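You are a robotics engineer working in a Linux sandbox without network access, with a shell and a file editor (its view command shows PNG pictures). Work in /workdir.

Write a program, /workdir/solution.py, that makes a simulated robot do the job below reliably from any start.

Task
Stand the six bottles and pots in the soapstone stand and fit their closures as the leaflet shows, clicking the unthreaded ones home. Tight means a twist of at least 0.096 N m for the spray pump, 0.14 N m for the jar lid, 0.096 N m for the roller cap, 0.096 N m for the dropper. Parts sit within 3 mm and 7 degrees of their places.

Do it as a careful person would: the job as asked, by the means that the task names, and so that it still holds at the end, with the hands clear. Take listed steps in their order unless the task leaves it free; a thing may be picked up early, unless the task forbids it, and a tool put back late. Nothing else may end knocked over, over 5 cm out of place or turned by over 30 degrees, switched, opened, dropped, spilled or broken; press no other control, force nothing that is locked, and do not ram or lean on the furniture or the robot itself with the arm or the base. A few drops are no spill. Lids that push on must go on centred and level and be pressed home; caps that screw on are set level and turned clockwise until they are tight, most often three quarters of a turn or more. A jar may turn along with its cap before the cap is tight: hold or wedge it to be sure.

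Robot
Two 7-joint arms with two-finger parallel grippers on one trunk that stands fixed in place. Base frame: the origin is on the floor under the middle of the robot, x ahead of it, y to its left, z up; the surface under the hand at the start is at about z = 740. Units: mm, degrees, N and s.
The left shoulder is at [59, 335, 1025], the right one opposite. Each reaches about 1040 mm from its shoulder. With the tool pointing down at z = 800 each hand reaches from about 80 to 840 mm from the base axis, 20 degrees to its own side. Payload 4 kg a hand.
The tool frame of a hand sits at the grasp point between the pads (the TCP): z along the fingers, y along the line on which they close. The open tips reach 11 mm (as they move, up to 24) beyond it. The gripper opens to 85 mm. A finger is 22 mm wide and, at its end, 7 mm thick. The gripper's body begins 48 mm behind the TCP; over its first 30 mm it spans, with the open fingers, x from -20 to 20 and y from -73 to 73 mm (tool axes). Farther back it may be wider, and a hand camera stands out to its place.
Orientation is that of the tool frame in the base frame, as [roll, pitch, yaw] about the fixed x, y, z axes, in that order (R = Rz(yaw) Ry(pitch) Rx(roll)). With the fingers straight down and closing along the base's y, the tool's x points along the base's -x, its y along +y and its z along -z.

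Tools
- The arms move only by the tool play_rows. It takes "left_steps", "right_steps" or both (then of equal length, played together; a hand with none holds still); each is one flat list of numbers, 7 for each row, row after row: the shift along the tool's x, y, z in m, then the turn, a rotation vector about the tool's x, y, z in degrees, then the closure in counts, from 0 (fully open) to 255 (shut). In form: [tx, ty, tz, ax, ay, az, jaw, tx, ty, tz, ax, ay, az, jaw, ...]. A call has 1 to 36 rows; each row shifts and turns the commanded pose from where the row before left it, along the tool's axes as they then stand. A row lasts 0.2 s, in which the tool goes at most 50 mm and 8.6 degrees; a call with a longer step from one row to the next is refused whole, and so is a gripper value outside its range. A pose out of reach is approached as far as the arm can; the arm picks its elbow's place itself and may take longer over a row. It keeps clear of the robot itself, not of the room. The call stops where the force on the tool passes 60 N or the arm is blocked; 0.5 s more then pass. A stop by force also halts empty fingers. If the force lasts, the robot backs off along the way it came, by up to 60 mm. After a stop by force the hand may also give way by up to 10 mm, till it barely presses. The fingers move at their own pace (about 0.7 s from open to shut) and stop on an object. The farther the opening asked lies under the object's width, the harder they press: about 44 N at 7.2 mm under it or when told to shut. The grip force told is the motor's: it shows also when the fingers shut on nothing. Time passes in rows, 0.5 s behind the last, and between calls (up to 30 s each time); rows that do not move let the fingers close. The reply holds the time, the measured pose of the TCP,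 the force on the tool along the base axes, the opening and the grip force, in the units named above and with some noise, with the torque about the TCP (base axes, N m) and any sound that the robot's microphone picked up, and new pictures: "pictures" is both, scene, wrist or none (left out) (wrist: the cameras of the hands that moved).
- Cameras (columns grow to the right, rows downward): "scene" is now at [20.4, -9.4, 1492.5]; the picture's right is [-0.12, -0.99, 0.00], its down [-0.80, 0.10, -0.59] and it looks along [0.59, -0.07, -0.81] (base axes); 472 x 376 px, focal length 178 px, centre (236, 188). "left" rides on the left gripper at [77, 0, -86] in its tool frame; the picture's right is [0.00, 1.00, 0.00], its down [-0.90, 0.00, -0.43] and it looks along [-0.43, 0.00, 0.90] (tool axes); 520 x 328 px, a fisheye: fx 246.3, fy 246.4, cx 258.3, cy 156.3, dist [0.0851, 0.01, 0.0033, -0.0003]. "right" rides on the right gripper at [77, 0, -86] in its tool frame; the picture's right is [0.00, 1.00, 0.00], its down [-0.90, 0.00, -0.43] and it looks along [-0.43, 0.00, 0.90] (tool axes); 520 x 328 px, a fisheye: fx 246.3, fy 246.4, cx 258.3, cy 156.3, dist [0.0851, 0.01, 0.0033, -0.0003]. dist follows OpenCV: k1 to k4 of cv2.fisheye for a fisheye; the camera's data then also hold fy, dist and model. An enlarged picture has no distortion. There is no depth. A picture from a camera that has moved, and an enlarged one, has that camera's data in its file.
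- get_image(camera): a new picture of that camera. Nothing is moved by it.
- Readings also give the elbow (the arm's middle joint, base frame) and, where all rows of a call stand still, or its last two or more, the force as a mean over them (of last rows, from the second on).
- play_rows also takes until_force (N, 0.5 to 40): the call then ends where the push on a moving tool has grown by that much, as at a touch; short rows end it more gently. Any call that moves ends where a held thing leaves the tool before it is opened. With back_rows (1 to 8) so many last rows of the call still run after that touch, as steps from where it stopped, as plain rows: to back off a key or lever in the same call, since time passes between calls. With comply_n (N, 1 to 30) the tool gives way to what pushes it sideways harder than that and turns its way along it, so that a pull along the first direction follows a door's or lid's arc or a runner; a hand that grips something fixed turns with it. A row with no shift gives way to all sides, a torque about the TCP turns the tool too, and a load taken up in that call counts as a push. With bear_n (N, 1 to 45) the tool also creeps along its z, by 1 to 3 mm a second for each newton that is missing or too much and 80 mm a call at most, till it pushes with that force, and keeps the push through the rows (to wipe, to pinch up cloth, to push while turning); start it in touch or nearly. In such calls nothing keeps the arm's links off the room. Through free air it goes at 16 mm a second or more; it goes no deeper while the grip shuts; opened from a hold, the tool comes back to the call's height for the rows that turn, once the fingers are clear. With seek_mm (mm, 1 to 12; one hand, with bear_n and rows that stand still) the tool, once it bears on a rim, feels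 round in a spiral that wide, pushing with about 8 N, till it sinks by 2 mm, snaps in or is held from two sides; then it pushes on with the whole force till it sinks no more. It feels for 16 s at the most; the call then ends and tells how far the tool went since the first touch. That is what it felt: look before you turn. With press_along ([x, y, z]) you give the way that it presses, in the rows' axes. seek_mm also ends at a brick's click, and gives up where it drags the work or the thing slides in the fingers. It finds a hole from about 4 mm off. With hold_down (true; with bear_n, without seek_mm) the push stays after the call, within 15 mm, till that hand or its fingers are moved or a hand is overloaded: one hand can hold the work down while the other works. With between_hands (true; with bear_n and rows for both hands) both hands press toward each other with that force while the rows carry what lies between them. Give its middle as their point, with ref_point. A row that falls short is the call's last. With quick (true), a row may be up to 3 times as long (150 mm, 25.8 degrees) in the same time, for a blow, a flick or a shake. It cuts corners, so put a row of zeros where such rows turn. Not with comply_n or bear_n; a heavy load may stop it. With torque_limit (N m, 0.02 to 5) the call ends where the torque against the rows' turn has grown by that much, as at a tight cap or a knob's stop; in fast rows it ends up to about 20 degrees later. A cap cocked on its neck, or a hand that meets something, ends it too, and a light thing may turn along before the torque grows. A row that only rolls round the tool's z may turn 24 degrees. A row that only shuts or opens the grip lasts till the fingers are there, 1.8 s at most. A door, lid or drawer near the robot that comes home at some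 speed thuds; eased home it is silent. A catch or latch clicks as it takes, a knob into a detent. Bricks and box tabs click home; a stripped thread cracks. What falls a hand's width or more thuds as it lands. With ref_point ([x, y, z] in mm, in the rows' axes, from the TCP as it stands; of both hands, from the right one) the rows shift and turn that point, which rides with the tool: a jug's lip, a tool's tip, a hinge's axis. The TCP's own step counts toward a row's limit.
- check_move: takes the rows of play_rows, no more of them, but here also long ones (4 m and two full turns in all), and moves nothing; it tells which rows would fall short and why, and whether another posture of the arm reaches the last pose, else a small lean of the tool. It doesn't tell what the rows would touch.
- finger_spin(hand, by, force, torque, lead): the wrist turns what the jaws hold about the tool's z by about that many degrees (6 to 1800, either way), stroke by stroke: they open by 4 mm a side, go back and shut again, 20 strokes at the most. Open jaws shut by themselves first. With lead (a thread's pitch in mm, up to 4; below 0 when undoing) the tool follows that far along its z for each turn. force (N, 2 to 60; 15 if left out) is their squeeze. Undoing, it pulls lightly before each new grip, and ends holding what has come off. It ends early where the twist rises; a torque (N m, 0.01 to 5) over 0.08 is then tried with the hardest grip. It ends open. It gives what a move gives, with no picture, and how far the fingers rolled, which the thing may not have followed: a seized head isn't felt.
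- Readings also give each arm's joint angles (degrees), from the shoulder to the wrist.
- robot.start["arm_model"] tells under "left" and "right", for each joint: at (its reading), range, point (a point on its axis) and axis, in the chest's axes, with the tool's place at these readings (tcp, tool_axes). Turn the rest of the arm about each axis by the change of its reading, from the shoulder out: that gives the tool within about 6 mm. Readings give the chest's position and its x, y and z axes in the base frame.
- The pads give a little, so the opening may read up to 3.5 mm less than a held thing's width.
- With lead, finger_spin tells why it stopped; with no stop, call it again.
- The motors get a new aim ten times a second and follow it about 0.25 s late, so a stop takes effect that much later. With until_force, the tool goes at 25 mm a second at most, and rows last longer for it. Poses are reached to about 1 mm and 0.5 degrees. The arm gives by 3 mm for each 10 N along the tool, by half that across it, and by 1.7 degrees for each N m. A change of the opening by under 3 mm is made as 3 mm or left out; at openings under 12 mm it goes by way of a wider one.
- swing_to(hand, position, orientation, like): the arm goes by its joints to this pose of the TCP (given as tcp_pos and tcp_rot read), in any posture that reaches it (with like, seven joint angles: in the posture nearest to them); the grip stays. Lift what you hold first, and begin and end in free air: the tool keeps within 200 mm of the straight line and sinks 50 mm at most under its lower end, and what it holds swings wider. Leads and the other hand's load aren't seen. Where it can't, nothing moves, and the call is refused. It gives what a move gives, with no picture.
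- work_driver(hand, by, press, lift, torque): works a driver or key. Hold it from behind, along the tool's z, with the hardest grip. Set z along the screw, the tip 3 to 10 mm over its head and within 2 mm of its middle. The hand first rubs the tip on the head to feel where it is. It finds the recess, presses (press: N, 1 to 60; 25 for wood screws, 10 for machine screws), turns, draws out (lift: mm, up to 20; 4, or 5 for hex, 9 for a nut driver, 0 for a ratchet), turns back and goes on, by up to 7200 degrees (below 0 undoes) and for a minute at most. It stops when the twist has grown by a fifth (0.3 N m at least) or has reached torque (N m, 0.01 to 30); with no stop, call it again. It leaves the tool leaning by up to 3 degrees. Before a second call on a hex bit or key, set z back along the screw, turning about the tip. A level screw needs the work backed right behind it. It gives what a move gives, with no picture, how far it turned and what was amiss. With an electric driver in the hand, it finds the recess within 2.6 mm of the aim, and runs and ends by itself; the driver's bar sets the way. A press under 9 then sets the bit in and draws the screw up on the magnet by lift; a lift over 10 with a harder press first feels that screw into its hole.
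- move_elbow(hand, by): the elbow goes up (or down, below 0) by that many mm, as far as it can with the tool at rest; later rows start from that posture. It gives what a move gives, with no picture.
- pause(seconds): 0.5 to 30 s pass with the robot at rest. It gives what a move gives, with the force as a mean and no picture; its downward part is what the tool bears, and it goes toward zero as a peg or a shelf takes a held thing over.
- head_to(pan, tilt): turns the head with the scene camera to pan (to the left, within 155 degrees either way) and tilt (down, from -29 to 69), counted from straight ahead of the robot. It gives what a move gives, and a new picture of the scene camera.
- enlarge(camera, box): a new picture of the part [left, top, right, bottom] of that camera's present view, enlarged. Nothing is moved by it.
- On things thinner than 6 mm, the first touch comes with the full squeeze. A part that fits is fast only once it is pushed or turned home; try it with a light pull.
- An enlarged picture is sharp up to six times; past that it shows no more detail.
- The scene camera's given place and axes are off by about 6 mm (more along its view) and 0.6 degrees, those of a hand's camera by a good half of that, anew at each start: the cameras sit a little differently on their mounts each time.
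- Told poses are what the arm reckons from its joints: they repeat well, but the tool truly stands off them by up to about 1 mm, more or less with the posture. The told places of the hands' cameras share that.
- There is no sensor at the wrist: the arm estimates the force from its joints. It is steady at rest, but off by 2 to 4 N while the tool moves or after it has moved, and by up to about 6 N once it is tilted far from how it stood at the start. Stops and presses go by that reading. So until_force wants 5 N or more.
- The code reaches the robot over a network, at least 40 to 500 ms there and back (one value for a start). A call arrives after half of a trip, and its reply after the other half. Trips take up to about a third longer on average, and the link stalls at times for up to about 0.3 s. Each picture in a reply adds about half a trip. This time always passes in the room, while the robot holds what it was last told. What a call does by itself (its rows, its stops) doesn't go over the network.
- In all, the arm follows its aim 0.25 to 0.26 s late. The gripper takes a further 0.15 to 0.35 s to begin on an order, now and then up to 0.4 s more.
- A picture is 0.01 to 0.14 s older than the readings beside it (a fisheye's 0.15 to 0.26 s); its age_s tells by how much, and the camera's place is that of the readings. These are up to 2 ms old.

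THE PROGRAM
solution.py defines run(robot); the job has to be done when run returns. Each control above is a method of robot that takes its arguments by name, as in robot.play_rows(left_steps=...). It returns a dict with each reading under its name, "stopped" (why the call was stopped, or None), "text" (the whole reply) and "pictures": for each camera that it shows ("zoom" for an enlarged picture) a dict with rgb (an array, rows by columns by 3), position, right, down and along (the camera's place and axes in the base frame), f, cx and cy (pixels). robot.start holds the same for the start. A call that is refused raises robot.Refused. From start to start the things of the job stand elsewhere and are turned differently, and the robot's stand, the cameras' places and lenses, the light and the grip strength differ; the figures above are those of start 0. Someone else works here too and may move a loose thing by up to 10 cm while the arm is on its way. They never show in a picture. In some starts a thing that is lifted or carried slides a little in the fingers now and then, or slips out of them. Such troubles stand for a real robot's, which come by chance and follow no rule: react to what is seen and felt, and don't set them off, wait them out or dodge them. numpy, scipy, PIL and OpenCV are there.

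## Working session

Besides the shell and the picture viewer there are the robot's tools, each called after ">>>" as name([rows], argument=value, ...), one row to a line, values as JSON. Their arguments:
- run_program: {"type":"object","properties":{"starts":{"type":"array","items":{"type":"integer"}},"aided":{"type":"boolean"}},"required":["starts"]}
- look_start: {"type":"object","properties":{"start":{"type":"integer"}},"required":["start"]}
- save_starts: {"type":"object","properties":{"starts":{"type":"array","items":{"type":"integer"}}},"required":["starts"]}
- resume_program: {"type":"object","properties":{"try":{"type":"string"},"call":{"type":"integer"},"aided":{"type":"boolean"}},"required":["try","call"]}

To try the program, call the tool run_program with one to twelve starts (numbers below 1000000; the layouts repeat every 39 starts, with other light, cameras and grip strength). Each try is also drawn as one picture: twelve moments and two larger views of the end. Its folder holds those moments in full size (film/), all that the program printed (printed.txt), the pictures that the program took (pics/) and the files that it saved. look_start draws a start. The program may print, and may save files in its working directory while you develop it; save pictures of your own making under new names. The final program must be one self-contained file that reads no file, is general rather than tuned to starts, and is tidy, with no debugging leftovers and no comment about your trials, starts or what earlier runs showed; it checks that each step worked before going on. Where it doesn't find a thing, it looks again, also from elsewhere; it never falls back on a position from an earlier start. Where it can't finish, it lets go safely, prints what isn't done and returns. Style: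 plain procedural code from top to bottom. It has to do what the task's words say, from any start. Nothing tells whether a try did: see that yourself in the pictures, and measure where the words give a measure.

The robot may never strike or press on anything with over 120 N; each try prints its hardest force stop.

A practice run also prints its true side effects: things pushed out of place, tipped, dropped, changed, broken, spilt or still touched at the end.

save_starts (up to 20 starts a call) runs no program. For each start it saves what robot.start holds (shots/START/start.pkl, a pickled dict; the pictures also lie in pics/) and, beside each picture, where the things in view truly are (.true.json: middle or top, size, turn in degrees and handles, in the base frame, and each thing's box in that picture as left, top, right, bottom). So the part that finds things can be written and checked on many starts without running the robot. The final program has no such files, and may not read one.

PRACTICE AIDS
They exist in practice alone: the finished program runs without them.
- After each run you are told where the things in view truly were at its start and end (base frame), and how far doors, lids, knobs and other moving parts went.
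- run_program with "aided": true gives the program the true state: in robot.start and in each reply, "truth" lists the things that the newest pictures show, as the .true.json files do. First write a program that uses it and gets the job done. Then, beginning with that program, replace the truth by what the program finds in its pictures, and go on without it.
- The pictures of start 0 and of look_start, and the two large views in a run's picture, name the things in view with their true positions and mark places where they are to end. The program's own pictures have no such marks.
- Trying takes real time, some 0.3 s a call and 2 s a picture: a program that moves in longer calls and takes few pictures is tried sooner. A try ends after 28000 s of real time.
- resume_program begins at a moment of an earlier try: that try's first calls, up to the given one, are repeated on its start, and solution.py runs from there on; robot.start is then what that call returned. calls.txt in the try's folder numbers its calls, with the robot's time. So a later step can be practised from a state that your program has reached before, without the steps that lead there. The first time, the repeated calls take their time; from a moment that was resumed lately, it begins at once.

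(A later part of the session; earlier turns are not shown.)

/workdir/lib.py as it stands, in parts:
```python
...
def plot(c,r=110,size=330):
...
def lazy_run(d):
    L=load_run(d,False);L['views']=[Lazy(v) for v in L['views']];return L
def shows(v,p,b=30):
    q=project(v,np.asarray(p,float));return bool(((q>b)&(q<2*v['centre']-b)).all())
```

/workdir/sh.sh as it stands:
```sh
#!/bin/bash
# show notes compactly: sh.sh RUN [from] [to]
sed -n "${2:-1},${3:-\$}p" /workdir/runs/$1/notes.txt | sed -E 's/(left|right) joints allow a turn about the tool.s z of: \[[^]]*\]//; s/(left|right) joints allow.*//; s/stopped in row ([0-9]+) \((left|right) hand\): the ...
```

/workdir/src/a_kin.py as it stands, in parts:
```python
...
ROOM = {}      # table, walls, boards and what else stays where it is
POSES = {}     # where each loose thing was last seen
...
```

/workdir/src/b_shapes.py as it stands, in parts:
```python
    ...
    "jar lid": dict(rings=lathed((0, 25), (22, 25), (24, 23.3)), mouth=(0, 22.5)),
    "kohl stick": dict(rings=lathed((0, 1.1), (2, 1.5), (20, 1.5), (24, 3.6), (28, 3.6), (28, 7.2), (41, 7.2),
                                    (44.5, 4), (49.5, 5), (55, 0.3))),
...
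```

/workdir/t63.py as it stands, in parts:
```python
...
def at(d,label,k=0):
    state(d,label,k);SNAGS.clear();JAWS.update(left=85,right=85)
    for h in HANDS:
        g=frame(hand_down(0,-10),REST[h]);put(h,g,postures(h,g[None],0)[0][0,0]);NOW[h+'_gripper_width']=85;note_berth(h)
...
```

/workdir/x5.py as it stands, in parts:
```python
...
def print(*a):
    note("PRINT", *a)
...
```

```bash
cd /workdir && for s in 35 37; do echo "=== $s"; W=150 ./sh.sh 024_start$s | awk '/roller ball insert/ && !f {f=1} f' | grep -v "PRINT\|hunt\|arrive\|last look" | sed -n 1,62p; done
```

```text
=== 35
891 1414s v235 inspect roller ball insert 0.52 <[495.8 88.7 760. ] t100.1> (0.51 0.52)
891 1414s v235 plan roller ball insert r c14.1 w17 pl13 pick25 put75 tipz11 None
897 1428s v236 grip roller ball insert 17.00 15.60 42.00 (-1.80 1.10 2.40)
900 1430s v237 hold roller ball insert 0.31 0.31 [-0.66 -0.02 -0.24] [-0. -0.15 0. ] 15.60
906 1444s v238 hold roller ball insert 0.19 0.19 [-0.44 -0.11 -0.2 ] [0. 0.2 -0.01] 15.60
906 1444s v238 seat roller ball insert (0.89 0.72) [-0.24 -0.1 0.03] [-0.01 0.01 -0.01]
908 1448s v238 down [0.03 -0.61 2.04] [-3.1 -1.1 5.5] 15.20 False
909 1449s v238 press 9 [0.2 0.4 -0.1] [-3.4 -1.6 7.7] False
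910 1451s v238 press 15 [-0.2 -0.2 -1.2] [-2.9 -1.5 13. ] False
911 1452s v238 press 22 [-0.3 -0.4 -1.7] [-4.1 -1.4 20.5] False
912 1453s v238 press 30 [0.5 0.1 -2.3] [-6. -5.9 30. ] False
913 1454s v238 press 38 [1.2 -2.7 -5.5] [-2.7 -7.2 34.7] False
914 1455s v238 press 45 [0.5 -2.5 -5.9] [-5.5 -10.9 44.8] False
915 1456s v238 press 31 [0. -1.8 -5.6] [-1.9 -9.7 30.3] False
916 1458s v238 press 21 [0.2 -1. -5. ] [-1.2 -6.1 21.4] False
917 1459s v238 press 12 [-0.1 -0.2 -4.5] [-0.7 -4.5 13.2] False
918 1460s v238 press 5 [-0.5 0.7 -4.4] [-1.4 -0.7 5.3] False
918 1460s v238 pressed [-0.36 0.06 -2.44] [-1.4 -0.7 5.3] 0.00 False
918 1460s v238 SETBACK roller ball insert the roller ball insert has slipped out
931 1479s v241 stand 0.75 <[545.9 -88.1 763.3] t0.0> <[546.6 -88.1 763.2] t0.0>
964 1526s v250 inspect roller ball insert -0.04 <[667.9 -114.2 746.7] t96.3> (-0.04 -0.05)
980 1548s v254 inspect roller ball insert -0.32 <[457.3 -33.2 772.9] t100.1> (-0.38 -0.32)
994 1564s v258 inspect roller ball insert -0.37 <[520.4 -264.6 746.3] t89.4> (-0.42 -0.37)
1285 1889s v398 SETBACK roller ball insert the roller ball insert is nowhere to be seen
1295 1917s v401 stand 0.84 <[546. -88.3 763.3] t0.0> <[546.6 -88.1 763.2] t0.0>
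1600 2262s v546 SETBACK roller ball insert the roller ball insert is nowhere to be seen
1609 2297s v549 stand 0.84 <[546.2 -88.2 763.2] t0.0> <[546.6 -88.1 763.2] t0.0>
1623 2314s v553 inspect dropper 0.45 <[672.6 -543.4 762.7] t90.0> (0.45 0.45)
1623 2314s v553 plan dropper r c16.2 w25 pl13 pick15 put90 tipz65 None
1629 2326s v554 grip dropper 24.80 24.80 16.70 (-1.40 0.60 -0.80)
1632 2329s v555 hold dropper 0.38 0.38 [-0.22 -0.45 0.27] [0. 0.62 0.24] 24.80
1644 2352s v556 hold dropper 0.48 0.48 [-0.16 -0.28 0.31] [0. 0.36 0.26] 24.80
1644 2352s v556 seat dropper (0.00 0.00) [0. 0. 0.] [0. 0. 0.]
1648 2358s v557 hold dropper 0.48 0.48 [-0.35 -0.23 0.06] [0. 0.39 0.01] 24.80
1648 2358s v557 seat dropper (0.66 0.49) [-0.56 -0.19 -0.02] [-0.01 0.01 0.01]
1649 2362s v557 down [0.44 0.24 6.08] [-0.9 2.1 4.1] 24.80 False
1660 2375s v560 stack [0.31 -0.41 -0. ]
1660 2375s v560 seated dropper 0.49 (0.25 5.57 0.09) 
1660 2375s v560 TRUE dropper (457.00 -100.00 810.00) (765.00 855.00) 0 seat 15.00
1660 2375s v560 upright dropper right 0.00 120 [30. 30. -0. 98. 0. 52. -50.]
1668 2400s v560 spin 120.00 2 [-0.85 -0.15 1.51] 
1670 2412s v560 spin 120.00 2 [-1.2 0.93 2.71] 
1672 2424s v560 spin 120.00 2 [-0.81 0.26 3.11] 
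1674 2436s v560 spin 120.00 2 [-0.54 0.69 4.11] 
1676 2449s v560 spin 120.00 2 [-0.7 0.54 5.11] 
1678 2460s v560 spin 120.00 2 [-1.02 0.55 6.01] 
1680 2476s v560 spin 2.00 2 [0.58 -0.03 6.11] the twist at the wrist rose to the torque asked for
1682 2490s v560 spin 2.00 2 [0.27 0.29 5.71] the twist at the wrist rose to the torque asked for
1683 2490s v560 screwed dropper 724.00 2
1698 2508s v563 stack [-0.52 0.35 -0. ]
1698 2508s v563 seated dropper 0.50 (0.29 -0.73 0.47) 
1698 2508s v563 TRUE dropper (456.00 -100.00 804.00) (759.00 849.00) 0 seat 9.00
1713 2532s v567 inspect inner disc 0.75 <[643.2 184.8 751.7] t0.1> (0.75 0.75)
1713 2532s v567 plan inner disc l c6.7 w12 pl13 pick0 put0 tipz6 None
1719 2541s v568 grip inner disc 11.60 12.00 42.60 (2.80 0.30 3.70)
1722 2543s v569 hold inner disc 0.52 0.52 [0.05 -0.04 0.16] [0. -0.06 -0. ] 12.00
1726 2548s v570 hold inner disc 0.58 0.58 [-0.07 -0.02 -0. ] [-0. -0.1 -0. ] 12.00
1726 2548s v570 seat inner disc (0.61 0.43) [-0.26 -0.43 0. ] [0. -0. -0.03]
1728 2553s v570 down [-0.14 0.51 1.56] [1.5 -0.6 1.7] 12.00 False
1729 2554s v570 press 9 [0.5 -0.3 0. ] [0.1 1.2 8.7] False
1730 2555s v570 press 15 [0.4 -0.3 -0.1] [0.3 0.8 14.7] False
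1731 2556s v570 press 22 [0.4 -0.4 -0.1] [0.2 1.3 20.2] False
=== 37
831 1486s v227 inspect roller ball insert 0.60 <[496.7 154.8 760.7] t100.1> (0.60 0.60)
831 1486s v227 plan roller ball insert r c11.8 w17 pl13 pick50 put50 tipz9 None
838 1509s v228 grip roller ball insert 17.00 13.90 45.10 (0.80 1.80 2.10)
841 1512s v229 hold roller ball insert 0.31 0.32 [-3.52 -0.04 6.77] [0.02 0.74 -0.02] 13.90
847 1527s v230 hold roller ball insert 0.32 0.32 [-0.03 0.12 -0.11] [-0. 0.2 0.01] 13.90
847 1527s v230 seat roller ball insert (0.82 0.71) [-1.69 0.41 0.05] [0. 0.02 -0.02]
849 1532s v230 down [0.47 0.07 6.26] [0.6 2. 2. ] 13.90 False
850 1534s v230 press 9 [0. 0.2 -0.1] [1. -0.4 8.8] False
851 1535s v230 press 15 [0.2 -0.3 -0.3] [0.1 -0.1 14.5] False
852 1536s v230 press 22 [0.8 -0.4 -0.6] [-0.2 -1.4 21.4] False
853 1538s v230 press 30 [0.7 -0.9 -0.9] [0.4 0. 28.9] False
854 1539s v230 press 38 [0.8 -0.2 -1.4] [0.1 -1.8 37.5] False
855 1541s v230 press 45 [-2. -8.8 -22.1] [-0.5 -7.7 16. ] False
856 1542s v230 press 31 [1. -7.6 -34.9] [0.1 -13.4 10.5] False
857 1543s v230 press 21 [2.7 -7.6 -39.5] [0.8 -16. 15.6] False
858 1545s v230 press 12 [3. -6.7 -39.1] [2.4 -14.4 11.4] False
859 1546s v230 press 5 [2.4 -6.2 -38.6] [5.4 -11.1 6.3] False
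859 1546s v230 pressed [3.57 -6.49 -32.79] [5.4 -11.1 6.3] 16.10 False
873 1567s v233 stack [0.3 0.09 0. ]
873 1567s v233 seated roller ball insert -0.25 (8.77 -35.32 0.74) 
873 1567s v233 TRUE roller ball insert (563.00 -112.00 771.00) (758.00 783.00) 102 seat 10.50
873 1567s v233 SETBACK roller ball insert the roller ball insert is not in its place
882 1583s v236 stand 0.82 <[578.3 -115.6 762.6] t0.0> <[579.4 -117.1 762.7] t0.0>
909 1635s v245 inspect roller ball insert -0.11 <[620.8 -166.4 761.9] t104.1> (-0.14 -0.11)
1004 1749s v291 review drops dropper
1016 1788s v295 inspect roller ball insert -0.11 <[520.8 -609.8 744.8] t63.0> (-0.15 -0.11)
1116 1926s v341 inspect roller ball insert -0.13 <[385.6 23.4 744.3] t63.0> (-0.18 -0.13)
1231 2085s v393 inspect roller ball insert -0.17 <[382. 27.6 744.4] t63.0> (-0.19 -0.17)
1231 2085s v393 SETBACK roller ball insert the roller ball insert is nowhere to be seen
1241 2104s v396 stand 0.67 <[578.8 -115.4 762.8] t0.0> <[579.4 -117.1 762.7] t0.0>
1271 2157s v405 inspect roller ball insert -0.21 <[549.2 -73.8 759.1] t96.4> (-0.21 -0.29)
1285 2179s v409 inspect roller ball insert -0.35 <[647.4 30.7 750. ] t100.1> (-0.50 -0.35)
1393 2332s v459 inspect roller ball insert -0.13 <[530.8 -598.2 750.2] t100.1> (-0.15 -0.13)
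1493 2473s v505 inspect roller ball insert -0.17 <[389.1 26. 744.4] t63.0> (-0.30 -0.17)
1505 2492s v509 inspect roller ball insert -0.18 <[378.5 26.4 744.6] t63.0> (-0.37 -0.18)
1518 2516s v513 inspect roller ball insert -0.37 <[249.7 -759.4 744.5] t63.0> (-0.51 -0.37)
1617 2633s v561 SETBACK roller ball insert the roller ball insert is nowhere to be seen
1627 2676s v564 stand 0.66 <[576.7 -116.6 762.7] t0.0> <[579.4 -117.1 762.7] t0.0>
1640 2699s v568 inspect dropper 0.29 <[676.8 -583.2 761.9] t89.8> (0.29 0.29)
1640 2699s v568 plan dropper r c19.1 w25 pl13 pick0 put90 tipz61 None
1649 2715s v569 SETBACK dropper the fingers met something on the way to the dropper
1659 2734s v572 stand 0.71 <[579.2 -116.3 762.8] t0.0> <[576.7 -116.6 762.7] t0.0>
1671 2752s v576 inspect dropper 0.40 <[676.2 -583. 762.1] t90.0> (0.40 0.40)
1671 2752s v576 plan dropper r c27.1 w25 pl13 pick0 put90 tipz61 None
1675 2760s v577 SETBACK dropper the dropper is not where it was
1685 2780s v580 stand 0.75 <[579. -116.1 762.8] t0.0> <[576.7 -116.6 762.7] t0.0>
1697 2796s v584 inspect dropper 0.29 <[692.1 -565.6 762.1] t90.0> (-0.25 0.29)
1697 2796s v584 plan dropper r c5.8 w25 pl13 pick40 put40 tipz61
1704 2812s v585 grip dropper 24.80 24.80 17.10 (1.00 2.30 3.00)
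1707 2814s v586 hold dropper 0.48 0.48 [0.45 0.36 0.03] [-0.1 -0.24 0.12] 24.80
1712 2823s v587 hold dropper 0.49 0.49 [0.67 0.24 0.17] [-0.12 -0.08 0.14] 24.80
1714 2828s v587 put down 11.16 [0.01 -0.25 -0.85]
1729 2847s v591 inspect dropper 0.32 <[545.6 -433.6 762.2] t89.9> (0.32 0.32)
1729 2847s v591 plan dropper r c9.4 w25 pl13 pick60 put30 tipz56 None
1738 2870s v592 grip dropper 24.80 24.80 17.60 (0.20 2.80 2.10)
1741 2874s v593 hold dropper 0.46 0.46 [0.07 0.5 0.39] [-0.13 -0.12 0.08] 24.80
1748 2889s v594 hold dropper 0.47 0.47 [-0.12 -0.03 0.29] [0.09 -0.14 -0.05] 24.80
1748 2889s v594 seat dropper (0.74 0.71) [1.23 -0.05 0.04] [0.02 0.02 -0.01]
1752 2896s v595 hold dropper 0.47 0.47 [0.05 0.17 0.43] [0.06 -0.01 -0.03] 24.80
1752 2896s v595 seat dropper (0.76 0.64) [-0.14 0.12 -0.01] [0. -0.01 -0.01]
1753 2902s v595 down [1.91 0.18 5.44] [0.6 2.6 3.2] 24.80 False
1764 2916s v598 stack [1. 0.42 -0. ]
```

```bash
cd /workdir && grep -H "plan roller ball insert\|pressed" runs/02[14]_*/notes.txt | awk -F: '{split($1,a,"/"); s=a[2]; if ($2 ~ /plan roller ball/) {sub(/.*insert /,"",$2); printf "\n%s %s", s, $2; f=1} else if (f) {sub(/.*pressed/," P",$2); printf "%s", $2; f=0}}' | cut -c1-150
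```

```text
021_start0 r c11.0 w17 pl13 pick60 put40 tipz7 None P [ 0.19  0.04 -5.57] [-0.2 -1.7  6.2] 13.50 True
021_start12 l c13.1 w17 pl13 pick40 put60 tipz10 None P [-0.08  0.07  0.72] [-2.4  2.5  6.6] 14.90 True
021_start15 l c16.2 w17 pl7 pick25 put75 tipz11 None
021_start15 None None
021_start15 nudge l [-21.   8.   0.] lean 0
021_start15 None l c6.1 w17 pl13 pick10 put10 tipz13
021_start15 l c13.5 w17 pl13 pick50 put50 tipz8 None P [ 1.   -0.28 -1.14] [-4.3  4.8  6.1] 14.80 True
021_start20 None l c5.2 w17 pl13 pick10 put10 tipz13
021_start20 r c12.4 w17 pl13 pick60 put40 tipz7 None P [ 0.88  1.04 -0.39] [0.2 1.4 6.2] 14.00 True
021_start22 None None
021_start22 nudge l [-21.   8.   0.] lean 0
021_start22 None None
021_start22 nudge l [ -7. -41.   0.] lean 0
021_start22 l c12.2 w17 pl13 pick60 put40 tipz7 None P [ 0.41  0.93 -0.02] [-0.4  4.   4.7] 14.30 True
021_start23 None None
021_start23 nudge l [-21.  -8.   0.] lean 0
021_start23 l c12.5 w17 pl13 pick60 put40 tipz7 None P [ 0.99 -0.22  0.23] [ 2.9 -2.3  4.7] 14.40 True
021_start24 None l c5.5 w17 pl13 pick10 put10 tipz13
021_start24 r c14.8 w17 pl13 pick50 put50 tipz8 None P [ 0.38  0.59 -0.65] [-0.6  1.7  4.8] 14.30 True
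021_start25 None l c8.7 w17 pl7 pick30 put30 tipz15
021_start25 l c13.7 w17 pl13 pick50 put50 tipz8 None P [ 0.21 -0.32 -0.95] [1.9 0.7 6.6] 14.30 True
021_start3 None l c5.1 w17 pl13 pick10 put10 tipz13
021_start3 r c11.7 w17 pl13 pick60 put40 tipz7 None P [ 1.17 -0.27 -1.49] [ 2.5 -1.2  5.7] 14.50 True
021_start4 l c13.4 w17 pl13 pick40 put60 tipz10 None P [ 0.65 -0.63 -0.9 ] [-2.6  1.9  6.4] 15.10 True
021_start5 r c12.8 w17 pl13 pick60 put40 tipz7 None P [ 0.66 -0.43 -0.79] [ 3.  -1.4  5.2] 14.30 True
021_start8 l c13.3 w17 pl13 pick50 put50 tipz8 None P [ 0.54 -0.82  0.52] [3.1 0.7 5.5] 15.20 True
024_start19 l c15.4 w17 pl13 pick50 put50 tipz4 None P [ 1.01 -0.95 -0.81] [-0.6  1.   7. ] 16.30 True
024_start2 l c16.5 w17 pl13 pick25 put75 tipz11 None P [ 0.12  1.24 -4.15] [1.7 5.1 4.9] 16.10 False
024_start26 l c15.7 w17 pl13 pick25 put75 tipz11 None P [ 1.05 -0.16 -1.54] [1.1 0.2 6.4] 12.00 False
024_start28 l c14.7 w17 pl13 pick25 put75 tipz11 None P [-0.07 -0.61 -3.13] [0.5 3.7 5.9] 15.60 False
024_start29 l c15.0 w17 pl13 pick25 put75 tipz11 None P [ 4.11 -4.87  7.82] [-3.7  1.4  5.5] 15.60 False
024_start31 l c15.5 w17 pl13 pick25 put75 tipz11 None P [-0.63  0.37 -4.74] [0.2 1.3 6.1] 16.00 False
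024_start32 l c21.7 w17 pl7 pick10 put90 tipz11 None P [0.66 0.69 8.45] [1.2 0.  7. ] 16.30 False
024_start34 l c22.4 w17 pl13 pick10 put90 tipz11 None P [-0.97  0.32  6.91] [-0.3  0.7  6.1] 16.50 False
024_start35 r c14.1 w17 pl13 pick25 put75 tipz11 None P [-0.36  0.06 -2.44] [-1.4 -0.7  5.3] 0.00 False
024_start36 l c13.3 w17 pl13 pick25 put75 tipz11 None P [-0.14  0.46 -4.49] [ 1.9 -2.6  4. ] 16.30 False
024_start37 r c11.8 w17 pl13 pick50 put50 tipz9 None P [  3.57  -6.49 -32.79] [  5.4 -11.1   6.3] 16.10 False
024_start38 None l c6.4 w17 pl13 pick10 put10 tipz7
024_start38 l c13.5 w17 pl13 pick40 put60 tipz10 None P [ 0.13 -0.39 -0.21] [ 2.9 -0.2  6.8] 14.40 True
```

```bash
cd /workdir && for s in 2 28 31 32 34 36; do echo "=== $s"; W=120 ./sh.sh 024_start$s | awk '/plan roller ball insert/ && !f {f=1} /inspect roller cap/ {f=0} f' | grep -v "PRINT\|hunt\|arrive\|last look\|stack\| seat \|press \(5\|12\|21\|31\|9\) \|plan\|TRUE\|hold" | cut -d' ' -f4- | tr '\n' ';' | sed 's/roller ball insert/RBI/g; s/ False//g' | cut -c1-1300; echo; done
```

```text
=== 2
grip RBI 17.00 16.40 44.10 (0.20 2.00 2.20);down [0.43 0.58 5.13] [2.3 4.7 0.7] 16.40;press 15 [-0.3 -0.1 -0.4] [1.6 6. 14.6];press 22 [-0.2 -0.5 -0.8] [0.1 7.4 21.5];press 30 [-0.8 -0.6 -3.2] [-0.1 5.8 27. ];press 38 [-0.4 1.5 -10.5] [-2.6 5.7 30.9];pressed [0.12 1.24 -4.15] [1.7 5.1 4.9] 16.10;seated RBI 0.60 (0.27 1.80 0.27) ;upright RBI right 0.00 0 [20. 34. -0. 89. 0. 57. 90.];press 15 [0.6 0.2 -0.2] [-2.6 1.6 13.5];press 22 [0.4 0.3 -0.4] [-2.8 1.6 21.5];heard: snap;press 30 [-0.6 0. -1.4] [-1.6 0.8 29. ] True;seated RBI 0.64 (0.22 -0.31 0.40) ;

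=== 28
grip RBI 17.00 16.40 40.90 (1.20 0.70 -1.40);down [-0.29 -0.64 6.39] [0.4 2.9 0.2] 16.00;press 15 [0. 0.8 -2.7] [0.6 5.4 10.6];press 22 [0.4 0.5 -5.2] [-3.2 7. 19.3];press 30 [0. 0.8 -5.8] [-1.4 9.4 29.3];press 38 [-0.1 1.8 -10.5] [-2.4 9.1 30.7];pressed [-0.07 -0.61 -3.13] [0.5 3.7 5.9] 15.60;seated RBI 0.61 (0.34 3.30 0.43) ;upright RBI right 0.00 0 [24. 50. 0. 56. -0. 74. 86.];press 15 [0.3 0.6 -0.3] [-1.9 -2. 14.6];press 22 [0.4 0.5 -0.5] [-3.2 -2.3 21.2];heard: snap;press 30 [-0.5 0.3 -1.5] [-1.6 -1.5 27.1] True;seated RBI 0.53 (0.33 -0.25 0.85) ;

=== 31
grip RBI 17.00 16.50 39.40 (0.80 1.00 1.90);down [-0.65 0.46 2.04] [-0.2 0.6 0.8] 16.00;press 15 [0.3 -0.1 -1.5] [-1.6 2.7 14. ];press 22 [-0.1 0.8 -2.3] [-1.2 2.9 21.3];press 30 [-0.1 0.9 -2.8] [-1.2 4. 28.2];press 38 [0. 2.3 -8.1] [-1.1 5.3 29.9];pressed [-0.63 0.37 -4.74] [0.2 1.3 6.1] 16.00;seated RBI 0.55 (0.14 2.72 0.89) ;upright RBI right 0.00 0 [29. 37. -0. 82. 0. 60. -19.];press 15 [0.1 -0.1 -0.6] [0. -1.5 13.8];heard: snap;press 22 [0.2 -0.2 -1.6] [-2.3 -1.2 20.7] True;seated RBI 0.59 (0.19 -0.30 1.00) ;

=== 32
grip RBI 17.00 16.30 45.90 (-1.10 -1.50 2.10);down [0.6 0.28 8.32] [-2.2 0.4 4.7] 16.30;press 15 [0. -0.6 -0.1] [-2.9 1.4 12.2];press 22 [-0.1 -0.1 -0.6] [-2.9 -0.2 20.7];press 30 [0.2 -0.6 -1. ] [-3.1 0.8 28.3];press 38 [0.8 -0.1 -1.1] [-5.4 2.5 36.1];press 45 [0.3 0.2 -1.6] [-5.5 3. 43. ];press 45 [0.3 0.2 -1.6] [-4. 2.7 43.8];pressed [0.66 0.69 8.45] [1.2 0. 7. ] 16.30;seated RBI 0.62 (0.31 1.11 0.78) ;upright RBI right 4.00 0 [26. 69. 0. 17. -0. 90. 134.];heard: snap;press 15 [-0.1 -0.4 -1.1] [-2.1 -0.5 12.8] True;seated RBI 0.63 (0.02 -0.27 1.21) ;

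=== 34
grip RBI 17.00 16.50 42.70 (-1.20 -0.50 2.00);down [-0.13 -0.05 7.05] [-0.2 0.6 3.9] 16.50;press 15 [0.3 0.2 -0.3] [-1.8 1.4 14.4];press 22 [0.4 0.4 -0.7] [-1.9 2.5 20.9];press 30 [0.3 0.3 -1. ] [-0.7 3. 27.9];press 38 [0.2 0.3 -1.4] [-1.5 4.2 38. ];press 45 [0.1 0.5 -1.6] [0.2 3.8 43.6];press 45 [0. 0.5 -1.7] [0.3 3.5 43.5];pressed [-0.97 0.32 6.91] [-0.3 0.7 6.1] 16.50;seated RBI 0.56 (0.25 1.54 0.24) ;upright RBI right 0.00 0 [27. 44. 0. 69. 0. 67. 93.];press 15 [0.4 0.4 -0.1] [0. -1.1 13.7];press 22 [0. -0.2 -0.3] [1.1 -0.7 20. ];heard: snap;press 30 [0.3 -0.3 -1.4] [-1.1 0.2 27.9] True;seated RBI 0.56 (0.15 -0.19 1.37) ;

=== 36
grip RBI 17.00 16.30 36.70 (1.30 0.30 1.40);down [0.07 -0.27 4.06] [2.4 -3.7 -1.5] 16.30;press 15 [-0.1 -0.1 -0.5] [-0.2 -1.3 14.5];press 22 [-0.2 -0.1 -0.9] [0.7 -1.8 19.9];press 30 [0.1 -0.5 -2.3] [1.8 -2.8 27.3];press 38 [-0.2 1.2 -9.6] [1.4 -1.9 31.1];pressed [-0.14 0.46 -4.49] [1.9 -2.6 4. ] 16.30;seated RBI 0.60 (0.25 2.05 1.75) ;upright RBI right 0.00 0 [26. 44. 0. 69. 0. 67. 94.];press 15 [0.2 0.1 -0.5] [-0.8 0.4 14.1];heard: snap;press 22 [-0.6 -0.2 -1.4] [-0.5 0.1 20.1] True;seated RBI 0.51 (0.03 -0.38 0.76) ;
```

```bash
cd /workdir && W=130 ./sh.sh 024_start31 | awk '/kohl stick/ && !f {f=1} /inspect sifter/ {f=0} f' | grep -v "PRINT\|arrive\|stack\| seat \|press \(5\|12\|21\|31\|9\) " | cut -d' ' -f1,4- | sed 's/kohl stick/KS/g; s/ False//g' | head -70; grep -H "plan kohl stick\|pressed" runs/02[14]_*/notes.txt | awk -F: '{split($1,a,"/"); s=a[2]; if ($2 ~ /plan kohl/) {sub(/.*stick /,"",$2); if ($2 !~ /^None/) {printf "\n%s %s", s, $2; f=1}} else if (f) {sub(/.*pressed/," P",$2); printf "%s", $2; f=0}}' | cut -c1-130
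```

```text
1208 inspect KS 0.45 <[799.6 -382.7 746.9] t90.0> (0.45 0.45)
1208 plan KS None
1208 plan KS nudge r [-11. 19. 0.] lean 20
1213 nudged KS [-11. 19.05 0. ] [-12.47 20.29 0.88]
1226 inspect KS 0.46 <[791.5 -369.8 748.5] t92.8> (-0.11 0.46)
1226 plan KS None
1226 plan KS nudge r [-4. 22. 0.] lean 20
1233 nudged KS [-3.82 21.67 0. ] [-3.84 22.7 1.58]
1246 inspect KS 0.53 <[789.7 -355.2 748.8] t93.2> (0.03 0.53)
1246 plan KS None
1246 plan KS nudge r [-4. 22. 0.] lean 20
1253 nudged KS [-3.82 21.67 0. ] [-3.04 22.7 1.28]
1266 inspect KS 0.58 <[788.6 -339.9 748.7] t93.0> (0.01 0.58)
1266 plan KS None
1266 plan KS nudge r [-4. 22. 0.] lean 20
1275 nudged KS [-3.82 21.67 0. ] [-3.21 23.37 0.68]
1291 inspect KS 0.53 <[790.2 -336.1 748.4] t92.9> (-0.17 0.53)
1291 plan KS None
1291 SETBACK KS there is no way to grip the KS
1301 stand 0.95 <[523.4 -113.8 762.9] t0.0> <[523.7 -115.2 763. ] t0.0>
1313 inspect KS 0.59 <[790.1 -336.1 748.7] t93.0> (0.59 0.59)
1313 plan KS None
1313 SETBACK KS there is no way to grip the KS
1323 stand 0.91 <[523.5 -113.9 763. ] t0.0> <[523.7 -115.2 763. ] t0.0>
1338 inspect KS 0.58 <[790.1 -335.9 749. ] t93.2> (0.58 0.58)
1338 plan KS None
1338 SETBACK KS there is no way to grip the KS
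1348 stand 0.89 <[523.8 -114. 763.2] t0.0> <[523.7 -115.2 763. ] t0.0>

021_start0 r c13.1 w14 pl13 pick63 put30 tipz30 None P [ 1.23  1.05 -0.5 ] [-0.3 -1.6  5.5] 14.30 True
021_start12 r c14.6 w14 pl13 pick30 put60 tipz35 None P [ 0.64 -0.01  0.56] [-0.7  2.2  5.1] 13.90 True
021_start15 r c15.8 w14 pl13 pick54 put40 tipz32 None P [ 0.75 -0.27 -0.91] [ 4.7 -1.7  4. ] 14.40 True
021_start20 r c10.1 w14 pl13 pick63 put30 tipz30 None P [ 0.85  0.19 -0.35] [-0.2  2.4  5.1] 14.30 True
021_start22 nudge r [-11. -19.   0.] lean 0
021_start22 nudge r [-21.   8.   0.] lean 0
021_start22 r c9.7 w14 pl13 pick60 put30 tipz30 None P [-0.27  0.13 -0.26] [-1.8 -2.9  4.3] 14.30 True
021_start23 l c12.5 w14 pl13 pick53 put40 tipz32 None P [0.16 0.27 0.31] [ 1.  -1.6  5.3] 14.40 True
021_start24 r c11.4 w14 pl13 pick50 put40 tipz32 None P [ 1.17 -0.61  0.55] [-1.6 -1.   5.7] 14.30 True
021_start25 nudge r [ 11. -19.   0.] lean 20
021_start25 r c11.4 w14 pl13 pick53 put40 tipz32 None P [0.49 0.23 1.84] [3.8 0.1 6.2] 14.10 True
021_start3 r c10.0 w14 pl13 pick60 put30 tipz30 None P [ 1.31 -0.55 -0.25] [ 1.2 -0.7  5.7] 14.70 True
021_start4 r c14.9 w14 pl13 pick33 put60 tipz35 None P [-0.73 -0.86 -0.46] [-1.1 -1.1  5. ] 14.00 True
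021_start5 r c11.0 w14 pl13 pick63 put30 tipz30 None P [-0.35  0.7  -0.22] [0.3 0.2 5. ] 14.30 True
021_start8 r c10.5 w14 pl13 pick53 put40 tipz32 None P [ 0.49  0.22 -0.41] [0.4 0.2 5.1] 14.10 True
024_start19 r c15.8 w14 pl13 pick18 put75 tipz36 None P [1.02 0.75 2.34] [ 2.9 -0.3  5.5] 14.40 False
024_start2 r c10.8 w14 pl13 pick63 put30 tipz30 None P [ 0.28 -0.06  0.66] [-1.3 -2.8  4.9] 14.00 True
024_start26 r c10.9 w14 pl13 pick53 put40 tipz32 None P [1.01 0.49 0.17] [-1.6  4.5  5.7] 14.00 True
024_start28 r c13.2 w14 pl13 pick53 put40 tipz28 None P [ 0.29  0.71 -0.54] [ 1.3 -0.2  5.7] 14.40 True
024_start29 r c13.9 w14 pl13 pick53 put40 tipz28 None P [ 0.4  -0.42 -0.39] [0.6 0.5 5.7] 14.40 True
024_start31 nudge r [-11.  19.   0.] lean 20
024_start31 nudge r [-4. 22.  0.] lean 20
024_start31 nudge r [-4. 22.  0.] lean 20
024_start31 nudge r [-4. 22.  0.] lean 20 P [ 0.91 -0.03 -0.61] [ 0.1 -0.8  5.5] 33.30 True
024_start32 r c15.7 w14 pl13 pick18 put75 tipz36 None P [-0.43  0.57 -3.84] [-5.2 -2.3  6.5] 14.10 False
024_start34 r c10.2 w14 pl13 pick54 put40 tipz32 None P [ 0.69  0.84 -0.16] [ 2.  -0.2  5.4] 14.30 True
024_start35 l c17.5 w14 pl13 pick19 put75 tipz36 None P [-0.57 -0.61  3.2 ] [ 1.5 -2.9  6.5] 14.50 False
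024_start36 r c16.0 w14 pl13 pick53 put40 tipz28 None P [ 0.7  -0.2  -0.35] [2.3 1.8 4.9] 14.50 True
024_start37 r c10.4 w14 pl13 pick63 put30 tipz30 None P [ 0.45  1.44 -0.54] [1.5 3.9 5.1] 14.30 True
024_start38 l c12.1 w14 pl13 pick63 put30 tipz30 None P [ 0.3  -1.48  0.05] [-0.3  0.7  5.8] 14.40 True
```

```bash
cd /workdir && cat > t68.py <<'E'
exec(open('t63.py').read().split("if sys.argv[0]=='t63.py'")[0])
ims=[]
for d,label,k,n in (('024_start31','begin kohl stick',0,'kohl stick'),('024_start31','begin kohl stick',1,'kohl stick'),('024_start38','begin rose water bottle',1,'rose water bottle')):
    at(d,label,k);print(POSES[n].round(2)[:3],ROOM['leaflet'][:3,3],ROOM['high'],[ (p[:2,3].round()) for p in ROOM['boards'].values()])
    ims.append(plot(POSES[n][:3,3],130,400))
L=lazy_run('024_start31');v=[v for v in L['views'] if v['n']>=1296 and v['tag']=='kohl stick'][3];v['rgb'];a=cv2.resize(v['rgb'],(400,400))
L=lazy_run('024_start38');vs=[v for v in L['views'] if v['tag']=='rose water bottle'][:2]
Image.fromarray(np.vstack([np.hstack(ims),np.hstack([a]+[cv2.resize(v['rgb'],(400,400)) for v in vs])])).save('/tmp/p.png')
E
python t68.py;  W=130 ./sh.sh 024_start38 | grep "rose water" | head -8
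```

```text
[[  -0.     -0.95   -0.31  798.77]
 [  -0.     -0.31    0.95 -382.91]
 [  -1.      0.     -0.    747.  ]] [789.79 -95.62 740.02] [968.92 472.55] [array([613., 189.]), array([ 613., -412.])]
[[   0.02   -0.89   -0.46  790.17]
 [  -0.05   -0.46    0.88 -336.14]
 [  -1.      0.     -0.05  748.41]] [789.79 -95.62 740.02] [968.92 472.55] [array([613., 189.]), array([ 613., -412.])]
[[  0.23   0.2    0.95 837.35]
 [  0.75   0.59  -0.3  173.01]
 [ -0.62   0.78  -0.02 762.96]] [835.64 -63.53 740.01] [1015.28  521.51] [array([664., 237.]), array([ 663., -362.])]
263 421s v90 inspect rose water bottle 0.42 <[837.3 173. 763. ] t90.9> (0.42 0.42)
263 421s v90 plan rose water bottle None
263 421s v90 SETBACK rose water bottle there is no way to grip the rose water bottle
263 421s v90 PRINT Setback: there is no way to grip the rose water bottle.
286 460s v97 inspect rose water bottle 0.40 <[837.3 173. 763.2] t91.0> (0.40 0.40)
286 460s v97 plan rose water bottle None
286 460s v97 SETBACK rose water bottle there is no way to grip the rose water bottle
286 460s v97 PRINT Setback: there is no way to grip the rose water bottle.
```

View /tmp/p.png

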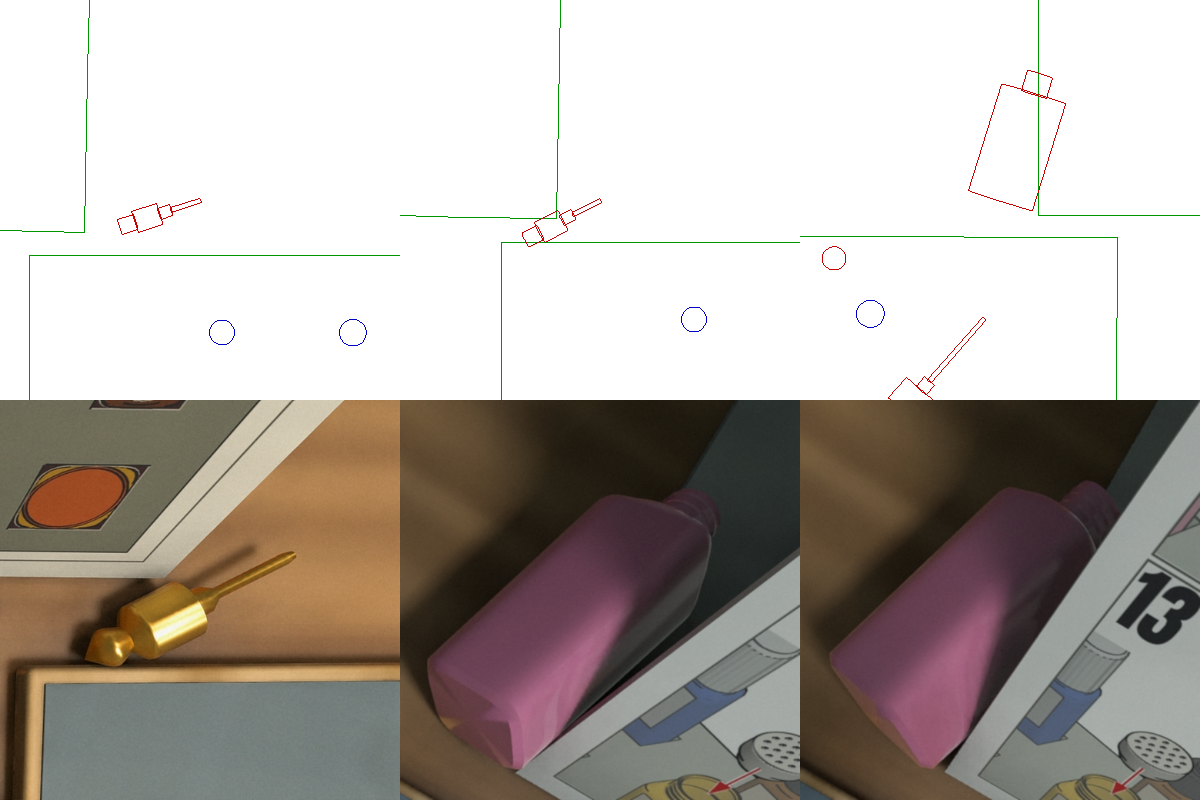

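```bash
cd /workdir && grep -n "stopped\|heard" runs/024_start37/trace.txt | grep -v "twist\|changed by" | cut -c1-330 | head -12; awk '$1>=880 && $1<=900' runs/024_start37/trace.txt | cut -c1-190; cat runs/024_start37/setbacks.txt | cut -c1-200 | head
```

```text
78:210 352.4 play r {'until_force': 6} [ 655.4 -499.5  832.9] F[-4.7  4.3  4.9] w31.9/28 g17.4 J[-18.  47.   0.  78.  -7.  46.  34.]  stops so far: 1, the hardest at 67 N / stopped in row 2 (right hand): the force on the tool passed its limit at 67 N (the readings are from after the stop); the commanded pose is now the measured 
363:757 1370.0 play l {'bear_n': 30} [ 490.  -129.4  878.2] F[ 0.2  2.7 26.8] w14.9/0 g44.5 J[ 36.  46. -21.  74.  21.  52. -19.]  heard: snap / stops so far: 1, the hardest at 67 N
391:805 1449.2 play l {'bear_n': 22} [ 493.7 -124.9  871.9] F[-1.9  3.3 21.9] w25.7/0 g43.0 J[ 34.  49.  -4.  67. -20.  61.  90.]  heard: snap / stops so far: 1, the hardest at 67 N
780:1834 3115.3 play l {'bear_n': 45} [ 523.8 -186.2  813. ] F[-0.8  0.6  1.1] w12.1/0 g45.4 J[ 43.  65. -18.  42.  17.  72. -44.]  stops so far: 2, the hardest at 67 N / stopped in row 3 (left hand): the arm was blocked; the commanded pose is now the measured one
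904:2024 3516.1 play r {'bear_n': 30} [ 607.7 -153.4  813.1] F[ 1.   1.9 26.7] w14.3/0 g44.6 J[  5.  64.  -1.  50. -22.  86. -42.]  heard: snap / stops so far: 2, the hardest at 67 N
934:2074 3607.0 play r {'bear_n': 38} [662.9 -97.6 837. ] F[-5.4 -1.5 34.5] w33.2/0 g43.2 J[ 20.  55.  -2.  57.   3.  65. 143.]  heard: snap / stops so far: 2, the hardest at 67 N
961:2121 3685.6 play r {'bear_n': 22} [664.7 -98.2 827.9] F[-4.3 -0.9 18.8] w41.5/0 g42.2 J[20. 57. -1. 54.  1. 68. 85.]  heard: snap / stops so far: 2, the hardest at 67 N
880 1581.5 play r  [ 696.8 -260.2 1015.9] F[0.8 0.2 0.5] w25.7/25 g0.0 J[  3.  52. -12.  32.   9.  96.  20.]  stops so far: 1, the hardest at 67 N
883 1584.5 play r  [ 650.7 -224.5  966.8] F[1.  1.5 1.5] w25.7/25 g0.0 J[  5.  45. -13.  56.   9.  81.  15.]  stops so far: 1, the hardest at 67 N
886 1592.0 swin r  [ 415.5 -160.8  966.8] F[1.1 1.9 0.6] w25.7/25 g0.1 J[ 23.  16.  -3. 102.   1.  61.  94.]  stops so far: 1, the hardest at 67 N
889 1596.7 play r  [ 559.2 -279.9  938. ] F[-0.5  2.   1. ] w25.7/25 g0.1 J[-18.  39.  -2.  86. -39.  73. 124.]  stops so far: 1, the hardest at 67 N
892 1600.6 play r  [ 599.5  -53.9 1003. ] F[0.5 0.6 0.6] w25.7/25 g0.1 J[29. 44.  6. 49. -3. 87. 94.]  stops so far: 1, the hardest at 67 N
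895 1604.9 play r  [ 592.3 -224.2  981.9] F[0.6 1.8 0.9] w25.7/25 g0.0 J[ 10.  27.  12.  87. -27.  59.  73.]  stops so far: 1, the hardest at 67 N
898 1621.5 play r  [ 669. -291.  833.] F[0.3 0.7 1.6] w25.7/25 g0.1 J[ -0.  47.   9.  80. -33.  50.  87.]  stops so far: 1, the hardest at 67 N
201 338.3 ('the almond oil bottle does not go in',)
208 349.9 ('the right hand did not get there: None',)
240 405.3 ('the fingers met something on the way to the almond oil bottle',)
688 1259.9 ('the spray nozzle is not where it was',)
873 1567.0 ('the roller ball insert is not in its place',)
922 1658.9 ("the left hand can't reach [683. -89. 979.]",)
1054 1834.2 ("the left hand can't reach [424. 333. 979.]",)
1054 1834.2 ("the left hand can't reach [562. 334. 979.]",)
1054 1834.2 ("the left hand can't reach [682. 334. 979.]",)
1231 2084.6 ('the roller ball insert is nowhere to be seen',)
```

```bash
cd /workdir && W=150 ./sh.sh 024_start37 | sed -n 1,34p | grep -v PRINT; awk '$1>=188 && $1<=216' runs/024_start37/trace.txt | cut -c1-170; cat > t69.py <<'E'
exec(open('lib.py').read())
L=lazy_run('024_start37');V=L['views']
import re
V=[v for v in V if 860<v['n']<1030]
c=np.array([490,-130,800.]);d=np.array([385,10,760.])
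W=[v for v in V if v['hand'] and (shows(v,c,60) or shows(v,d,60))]
print([(v['n'],v['hand'][0]) for v in W])
ims=[]
for v in W[:24]:
    im=cv2.resize(v['rgb'],(200,200));cv2.putText(im,str(v['n']),(3,14),0,.5,(255,255,0),1);ims.append(im)
while len(ims)%6: ims.append(0*ims[0])
Image.fromarray(np.vstack([np.hstack(ims[i:i+6]) for i in range(0,len(ims),6)])).save('/tmp/p.png')
E
python t69.py
```

```text
148 226s v66 missing (kohl stick)
160 273s v70 inspect kohl stick 0.38 <[635.4 -407.9 756.6] t89.9> (0.38 0.37)
172 292s v74 inspect almond oil bottle 0.40 <[662.6 -499.6 749.4] t0.0> (0.40 0.39)
172 292s v74 label almond oil bottle [0. 0.08 0.05 0.57]
172 292s v74 plan almond oil bottle r c1.8 w32 pl13 pick10 put10 tipz17 None
176 299s v75 last look almond oil bottle 0.57 [-0.1 -0.09 -0.11] [-0.08 0.01 -0.02]
177 303s v75 arrive [-0.02 -0.71 0.45] [-0.17 0.08 -0.1 ]
178 304s v75 grip almond oil bottle 32.00 31.90 17.30 (0.60 0.30 1.10)
181 308s v76 hold almond oil bottle -0.27 -0.27 [0.3 0.04 0.07] [0.03 0.88 0.01] 31.90
187 319s v77 hold almond oil bottle -0.16 -0.16 [-0.4 -0.1 -0.29] [-0.07 0.17 -0.02] 31.90
187 319s v77 seat almond oil bottle (0.78 0.17) [-0.27 0.35 0.04] [0. -0. -0.01]
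190 324s v77 down [0.93 -0.23 19.81] [1.4 1. 1.4] 31.90 False
193 326s v78 hold almond oil bottle -0.15 -0.15 [0.38 0.02 0.04] [0.03 0.51 0.01] 31.90
193 326s v78 seat almond oil bottle (0.70 0.16) [-0.02 0.01 0.02] [-0. -0. -0.02]
195 330s v78 down [0.45 -0.11 19.68] [-0.3 0. 1.1] 31.90 False
198 333s v79 hold almond oil bottle -0.19 -0.19 [0.22 -0.04 0.06] [0.02 0.39 0. ] 31.90
198 333s v79 seat almond oil bottle (0.74 0.17) [-0.06 0.19 -0.02] [0. 0. -0.01]
200 337s v79 down [-0.19 0.55 19.47] [0.4 0.2 1.8] 31.90 False
201 338s v79 SETBACK almond oil bottle the almond oil bottle does not go in
222 372s v82 stand 0.56 <[578.2 -116.9 762.9] t0.0> <[578.2 -116.4 762.7] t0.0>
235 392s v86 inspect almond oil bottle 0.47 <[663.2 -498.2 749.1] t0.0> (-0.16 0.47)
235 392s v86 label almond oil bottle [0.26 nan 0.06 0.59]
235 392s v86 plan almond oil bottle r c1.8 w32 pl13 pick10 put10 tipz30 None
239 402s v87 last look almond oil bottle 0.48 [0.53 0.41 0.09] [-0.07 -0.02 0.26]
242 408s v87 SETBACK almond oil bottle the fingers met something on the way to the almond oil bottle
252 424s v90 stand 0.64 <[578.4 -116.8 762.6] t0.0> <[578.2 -116.4 762.7] t0.0>
264 441s v94 inspect almond oil bottle 0.43 <[663.3 -497.9 749.3] t0.2> (0.43 0.43)
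264 441s v94 label almond oil bottle [nan nan 0.04 0.54]
264 441s v94 plan almond oil bottle r c3.4 w32 pl13 pick10 put10 tipz30 None
268 447s v95 last look almond oil bottle 0.40 [0.11 0.14 0.02] [-0.05 0.05 -0.03]
269 450s v95 arrive [0.41 -0.67 0.18] [0.2 0.24 -0. ]
270 452s v95 grip almond oil bottle 32.00 31.90 17.20 (3.20 2.00 0.10)
188 321.0 play r  [631.4 -46.3 809.6] F[0.  0.1 4. ] w31.9/28 g17.2 J[ 20.  59.  -4.  55.  -8.  69. 103.]  
189 322.0 play r  [631.3 -46.5 809.5] F[-1.   0.1  6.8] w31.9/28 g17.0 J[ 21.  59.  -2.  56.  -9.  68. 104.]  
190 323.6 play r {'until_force': 7} [631.6 -46.4 809.2] F[1.4 1.  1.4] w31.9/28 g17.2 J[ 21.  59.  -2.  56.  -9.  67. 104.]  stopped in row 4 (right hand): the force on t
191 324.8 play r  [630.3 -46.3 816. ] F[0.  0.9 0.5] w31.9/28 g16.9 J[ 21.  58.  -2.  56.  -9.  68. 104.]  
194 328.1 play r  [631.7 -46.7 809.4] F[-0.1  0.   2.2] w31.9/28 g17.7 J[ 21.  59.  -2.  56.  -9.  68. 104.]  
195 330.2 play r {'until_force': 11} [631.6 -47.  809.3] F[-0.3  0.   1.1] w31.9/28 g16.7 J[ 21.  59.  -2.  56.  -9.  68. 104.]  stopped in row 7 (right hand): the force 
196 331.4 play r  [631.5 -46.7 815.9] F[ 0.1  0.6 -1.2] w31.9/28 g16.5 J[ 21.  58.  -2.  56.  -8.  68. 104.]  
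199 334.6 play r  [631.1 -46.  809.2] F[-0.2 -0.4  2.6] w31.9/28 g16.9 J[ 21.  59.  -2.  56.  -9.  67. 104.]  
200 337.1 play r {'until_force': 15} [630.9 -46.  809.1] F[0.4 0.2 1.8] w31.9/28 g17.2 J[ 20.  59.  -2.  56.  -8.  67. 104.]  stopped in row 8 (right hand): the force on 
201 338.3 play r  [630.9 -46.2 815.8] F[ 2.   0.3 -1.1] w31.9/28 g16.9 J[ 20.  58.  -3.  56.  -8.  68. 104.]  
203 340.9 play r  [631.2 -46.4 840.9] F[ 0.9  0.2 -0.4] w31.9/28 g17.4 J[ 20.  57.  -3.  54.  -8.  71. 103.]  
204 342.1 play r  [631.4 -46.1 864.5] F[-0.3  1.3  1. ] w31.9/28 g16.3 J[ 20.  55.  -3.  52.  -8.  74. 103.]  
205 344.9 swin r  [ 688.9 -270.7  863.7] F[ 0.6  0.5 -0.8] w31.9/28 g17.0 J[ 1. 50. -1. 63. -7. 63. 68.]  
206 347.6 swin r  [ 655.9 -498.7  864.4] F[-0.5  4.1  1.4] w31.9/28 g17.1 J[-18.  45.   0.  74.  -7.  53.  34.]  
207 348.8 play r  [ 655.  -498.9  833. ] F[-11.8   8.7  26.4] w31.9/28 g17.4 J[-18.  47.   0.  77.  -7.  47.  34.]  
208 349.9 play r  [ 655.8 -499.2  832.2] F[-24.4  13.1  51.4] w34.1/28 g24.3 J[-18.  47.   0.  77.  -7.  46.  34.]  
210 352.4 play r {'until_force': 6} [ 655.4 -499.5  832.9] F[-4.7  4.3  4.9] w31.9/28 g17.4 J[-18.  47.   0.  78.  -7.  46.  34.]  stops so far: 1, the hardest at 67 N / 
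211 354.5 play r  [ 655.4 -499.6  833.1] F[0.4 1.1 1.3] w41.5/41 g0.1 J[-18.  46.   0.  78.  -7.  46.  34.]  stops so far: 1, the hardest at 67 N
212 358.3 play r {'until_force': 15} [ 658.4 -500.8  889.6] F[0.4 1.7 0.6] w41.5/41 g0.0 J[-18.  43.   1.  73.  -6.  54.  33.]  stops so far: 1, the hardest at 67 N
213 359.5 play r  [ 658.8 -500.9  886.1] F[-0.3  2.   0.7] w41.5/41 g0.0 J[-18.  43.   1.  74.  -6.  53.  33.]  stops so far: 1, the hardest at 67 N
214 362.7 play r  [ 540.7 -261.7 1036.1] F[ 1.1 -0.1  0.5] w41.5/41 g0.1 J[ -6.  14. -10.  96.  -8.  53.  30.]  stops so far: 1, the hardest at 67 N
[(867, 'r'), (876, 'r'), (882, 'r'), (885, 'r'), (891, 'r'), (894, 'r'), (897, 'r'), (913, 'l'), (917, 'l'), (921, 'l'), (933, 'l'), (937, 'l'), (959, 'r'), (963, 'r'), (967, 'r'), (971, 'r'), (983, 'r'), (1021, 'l'), (1025, 'l'), (1029, 'l')]
```

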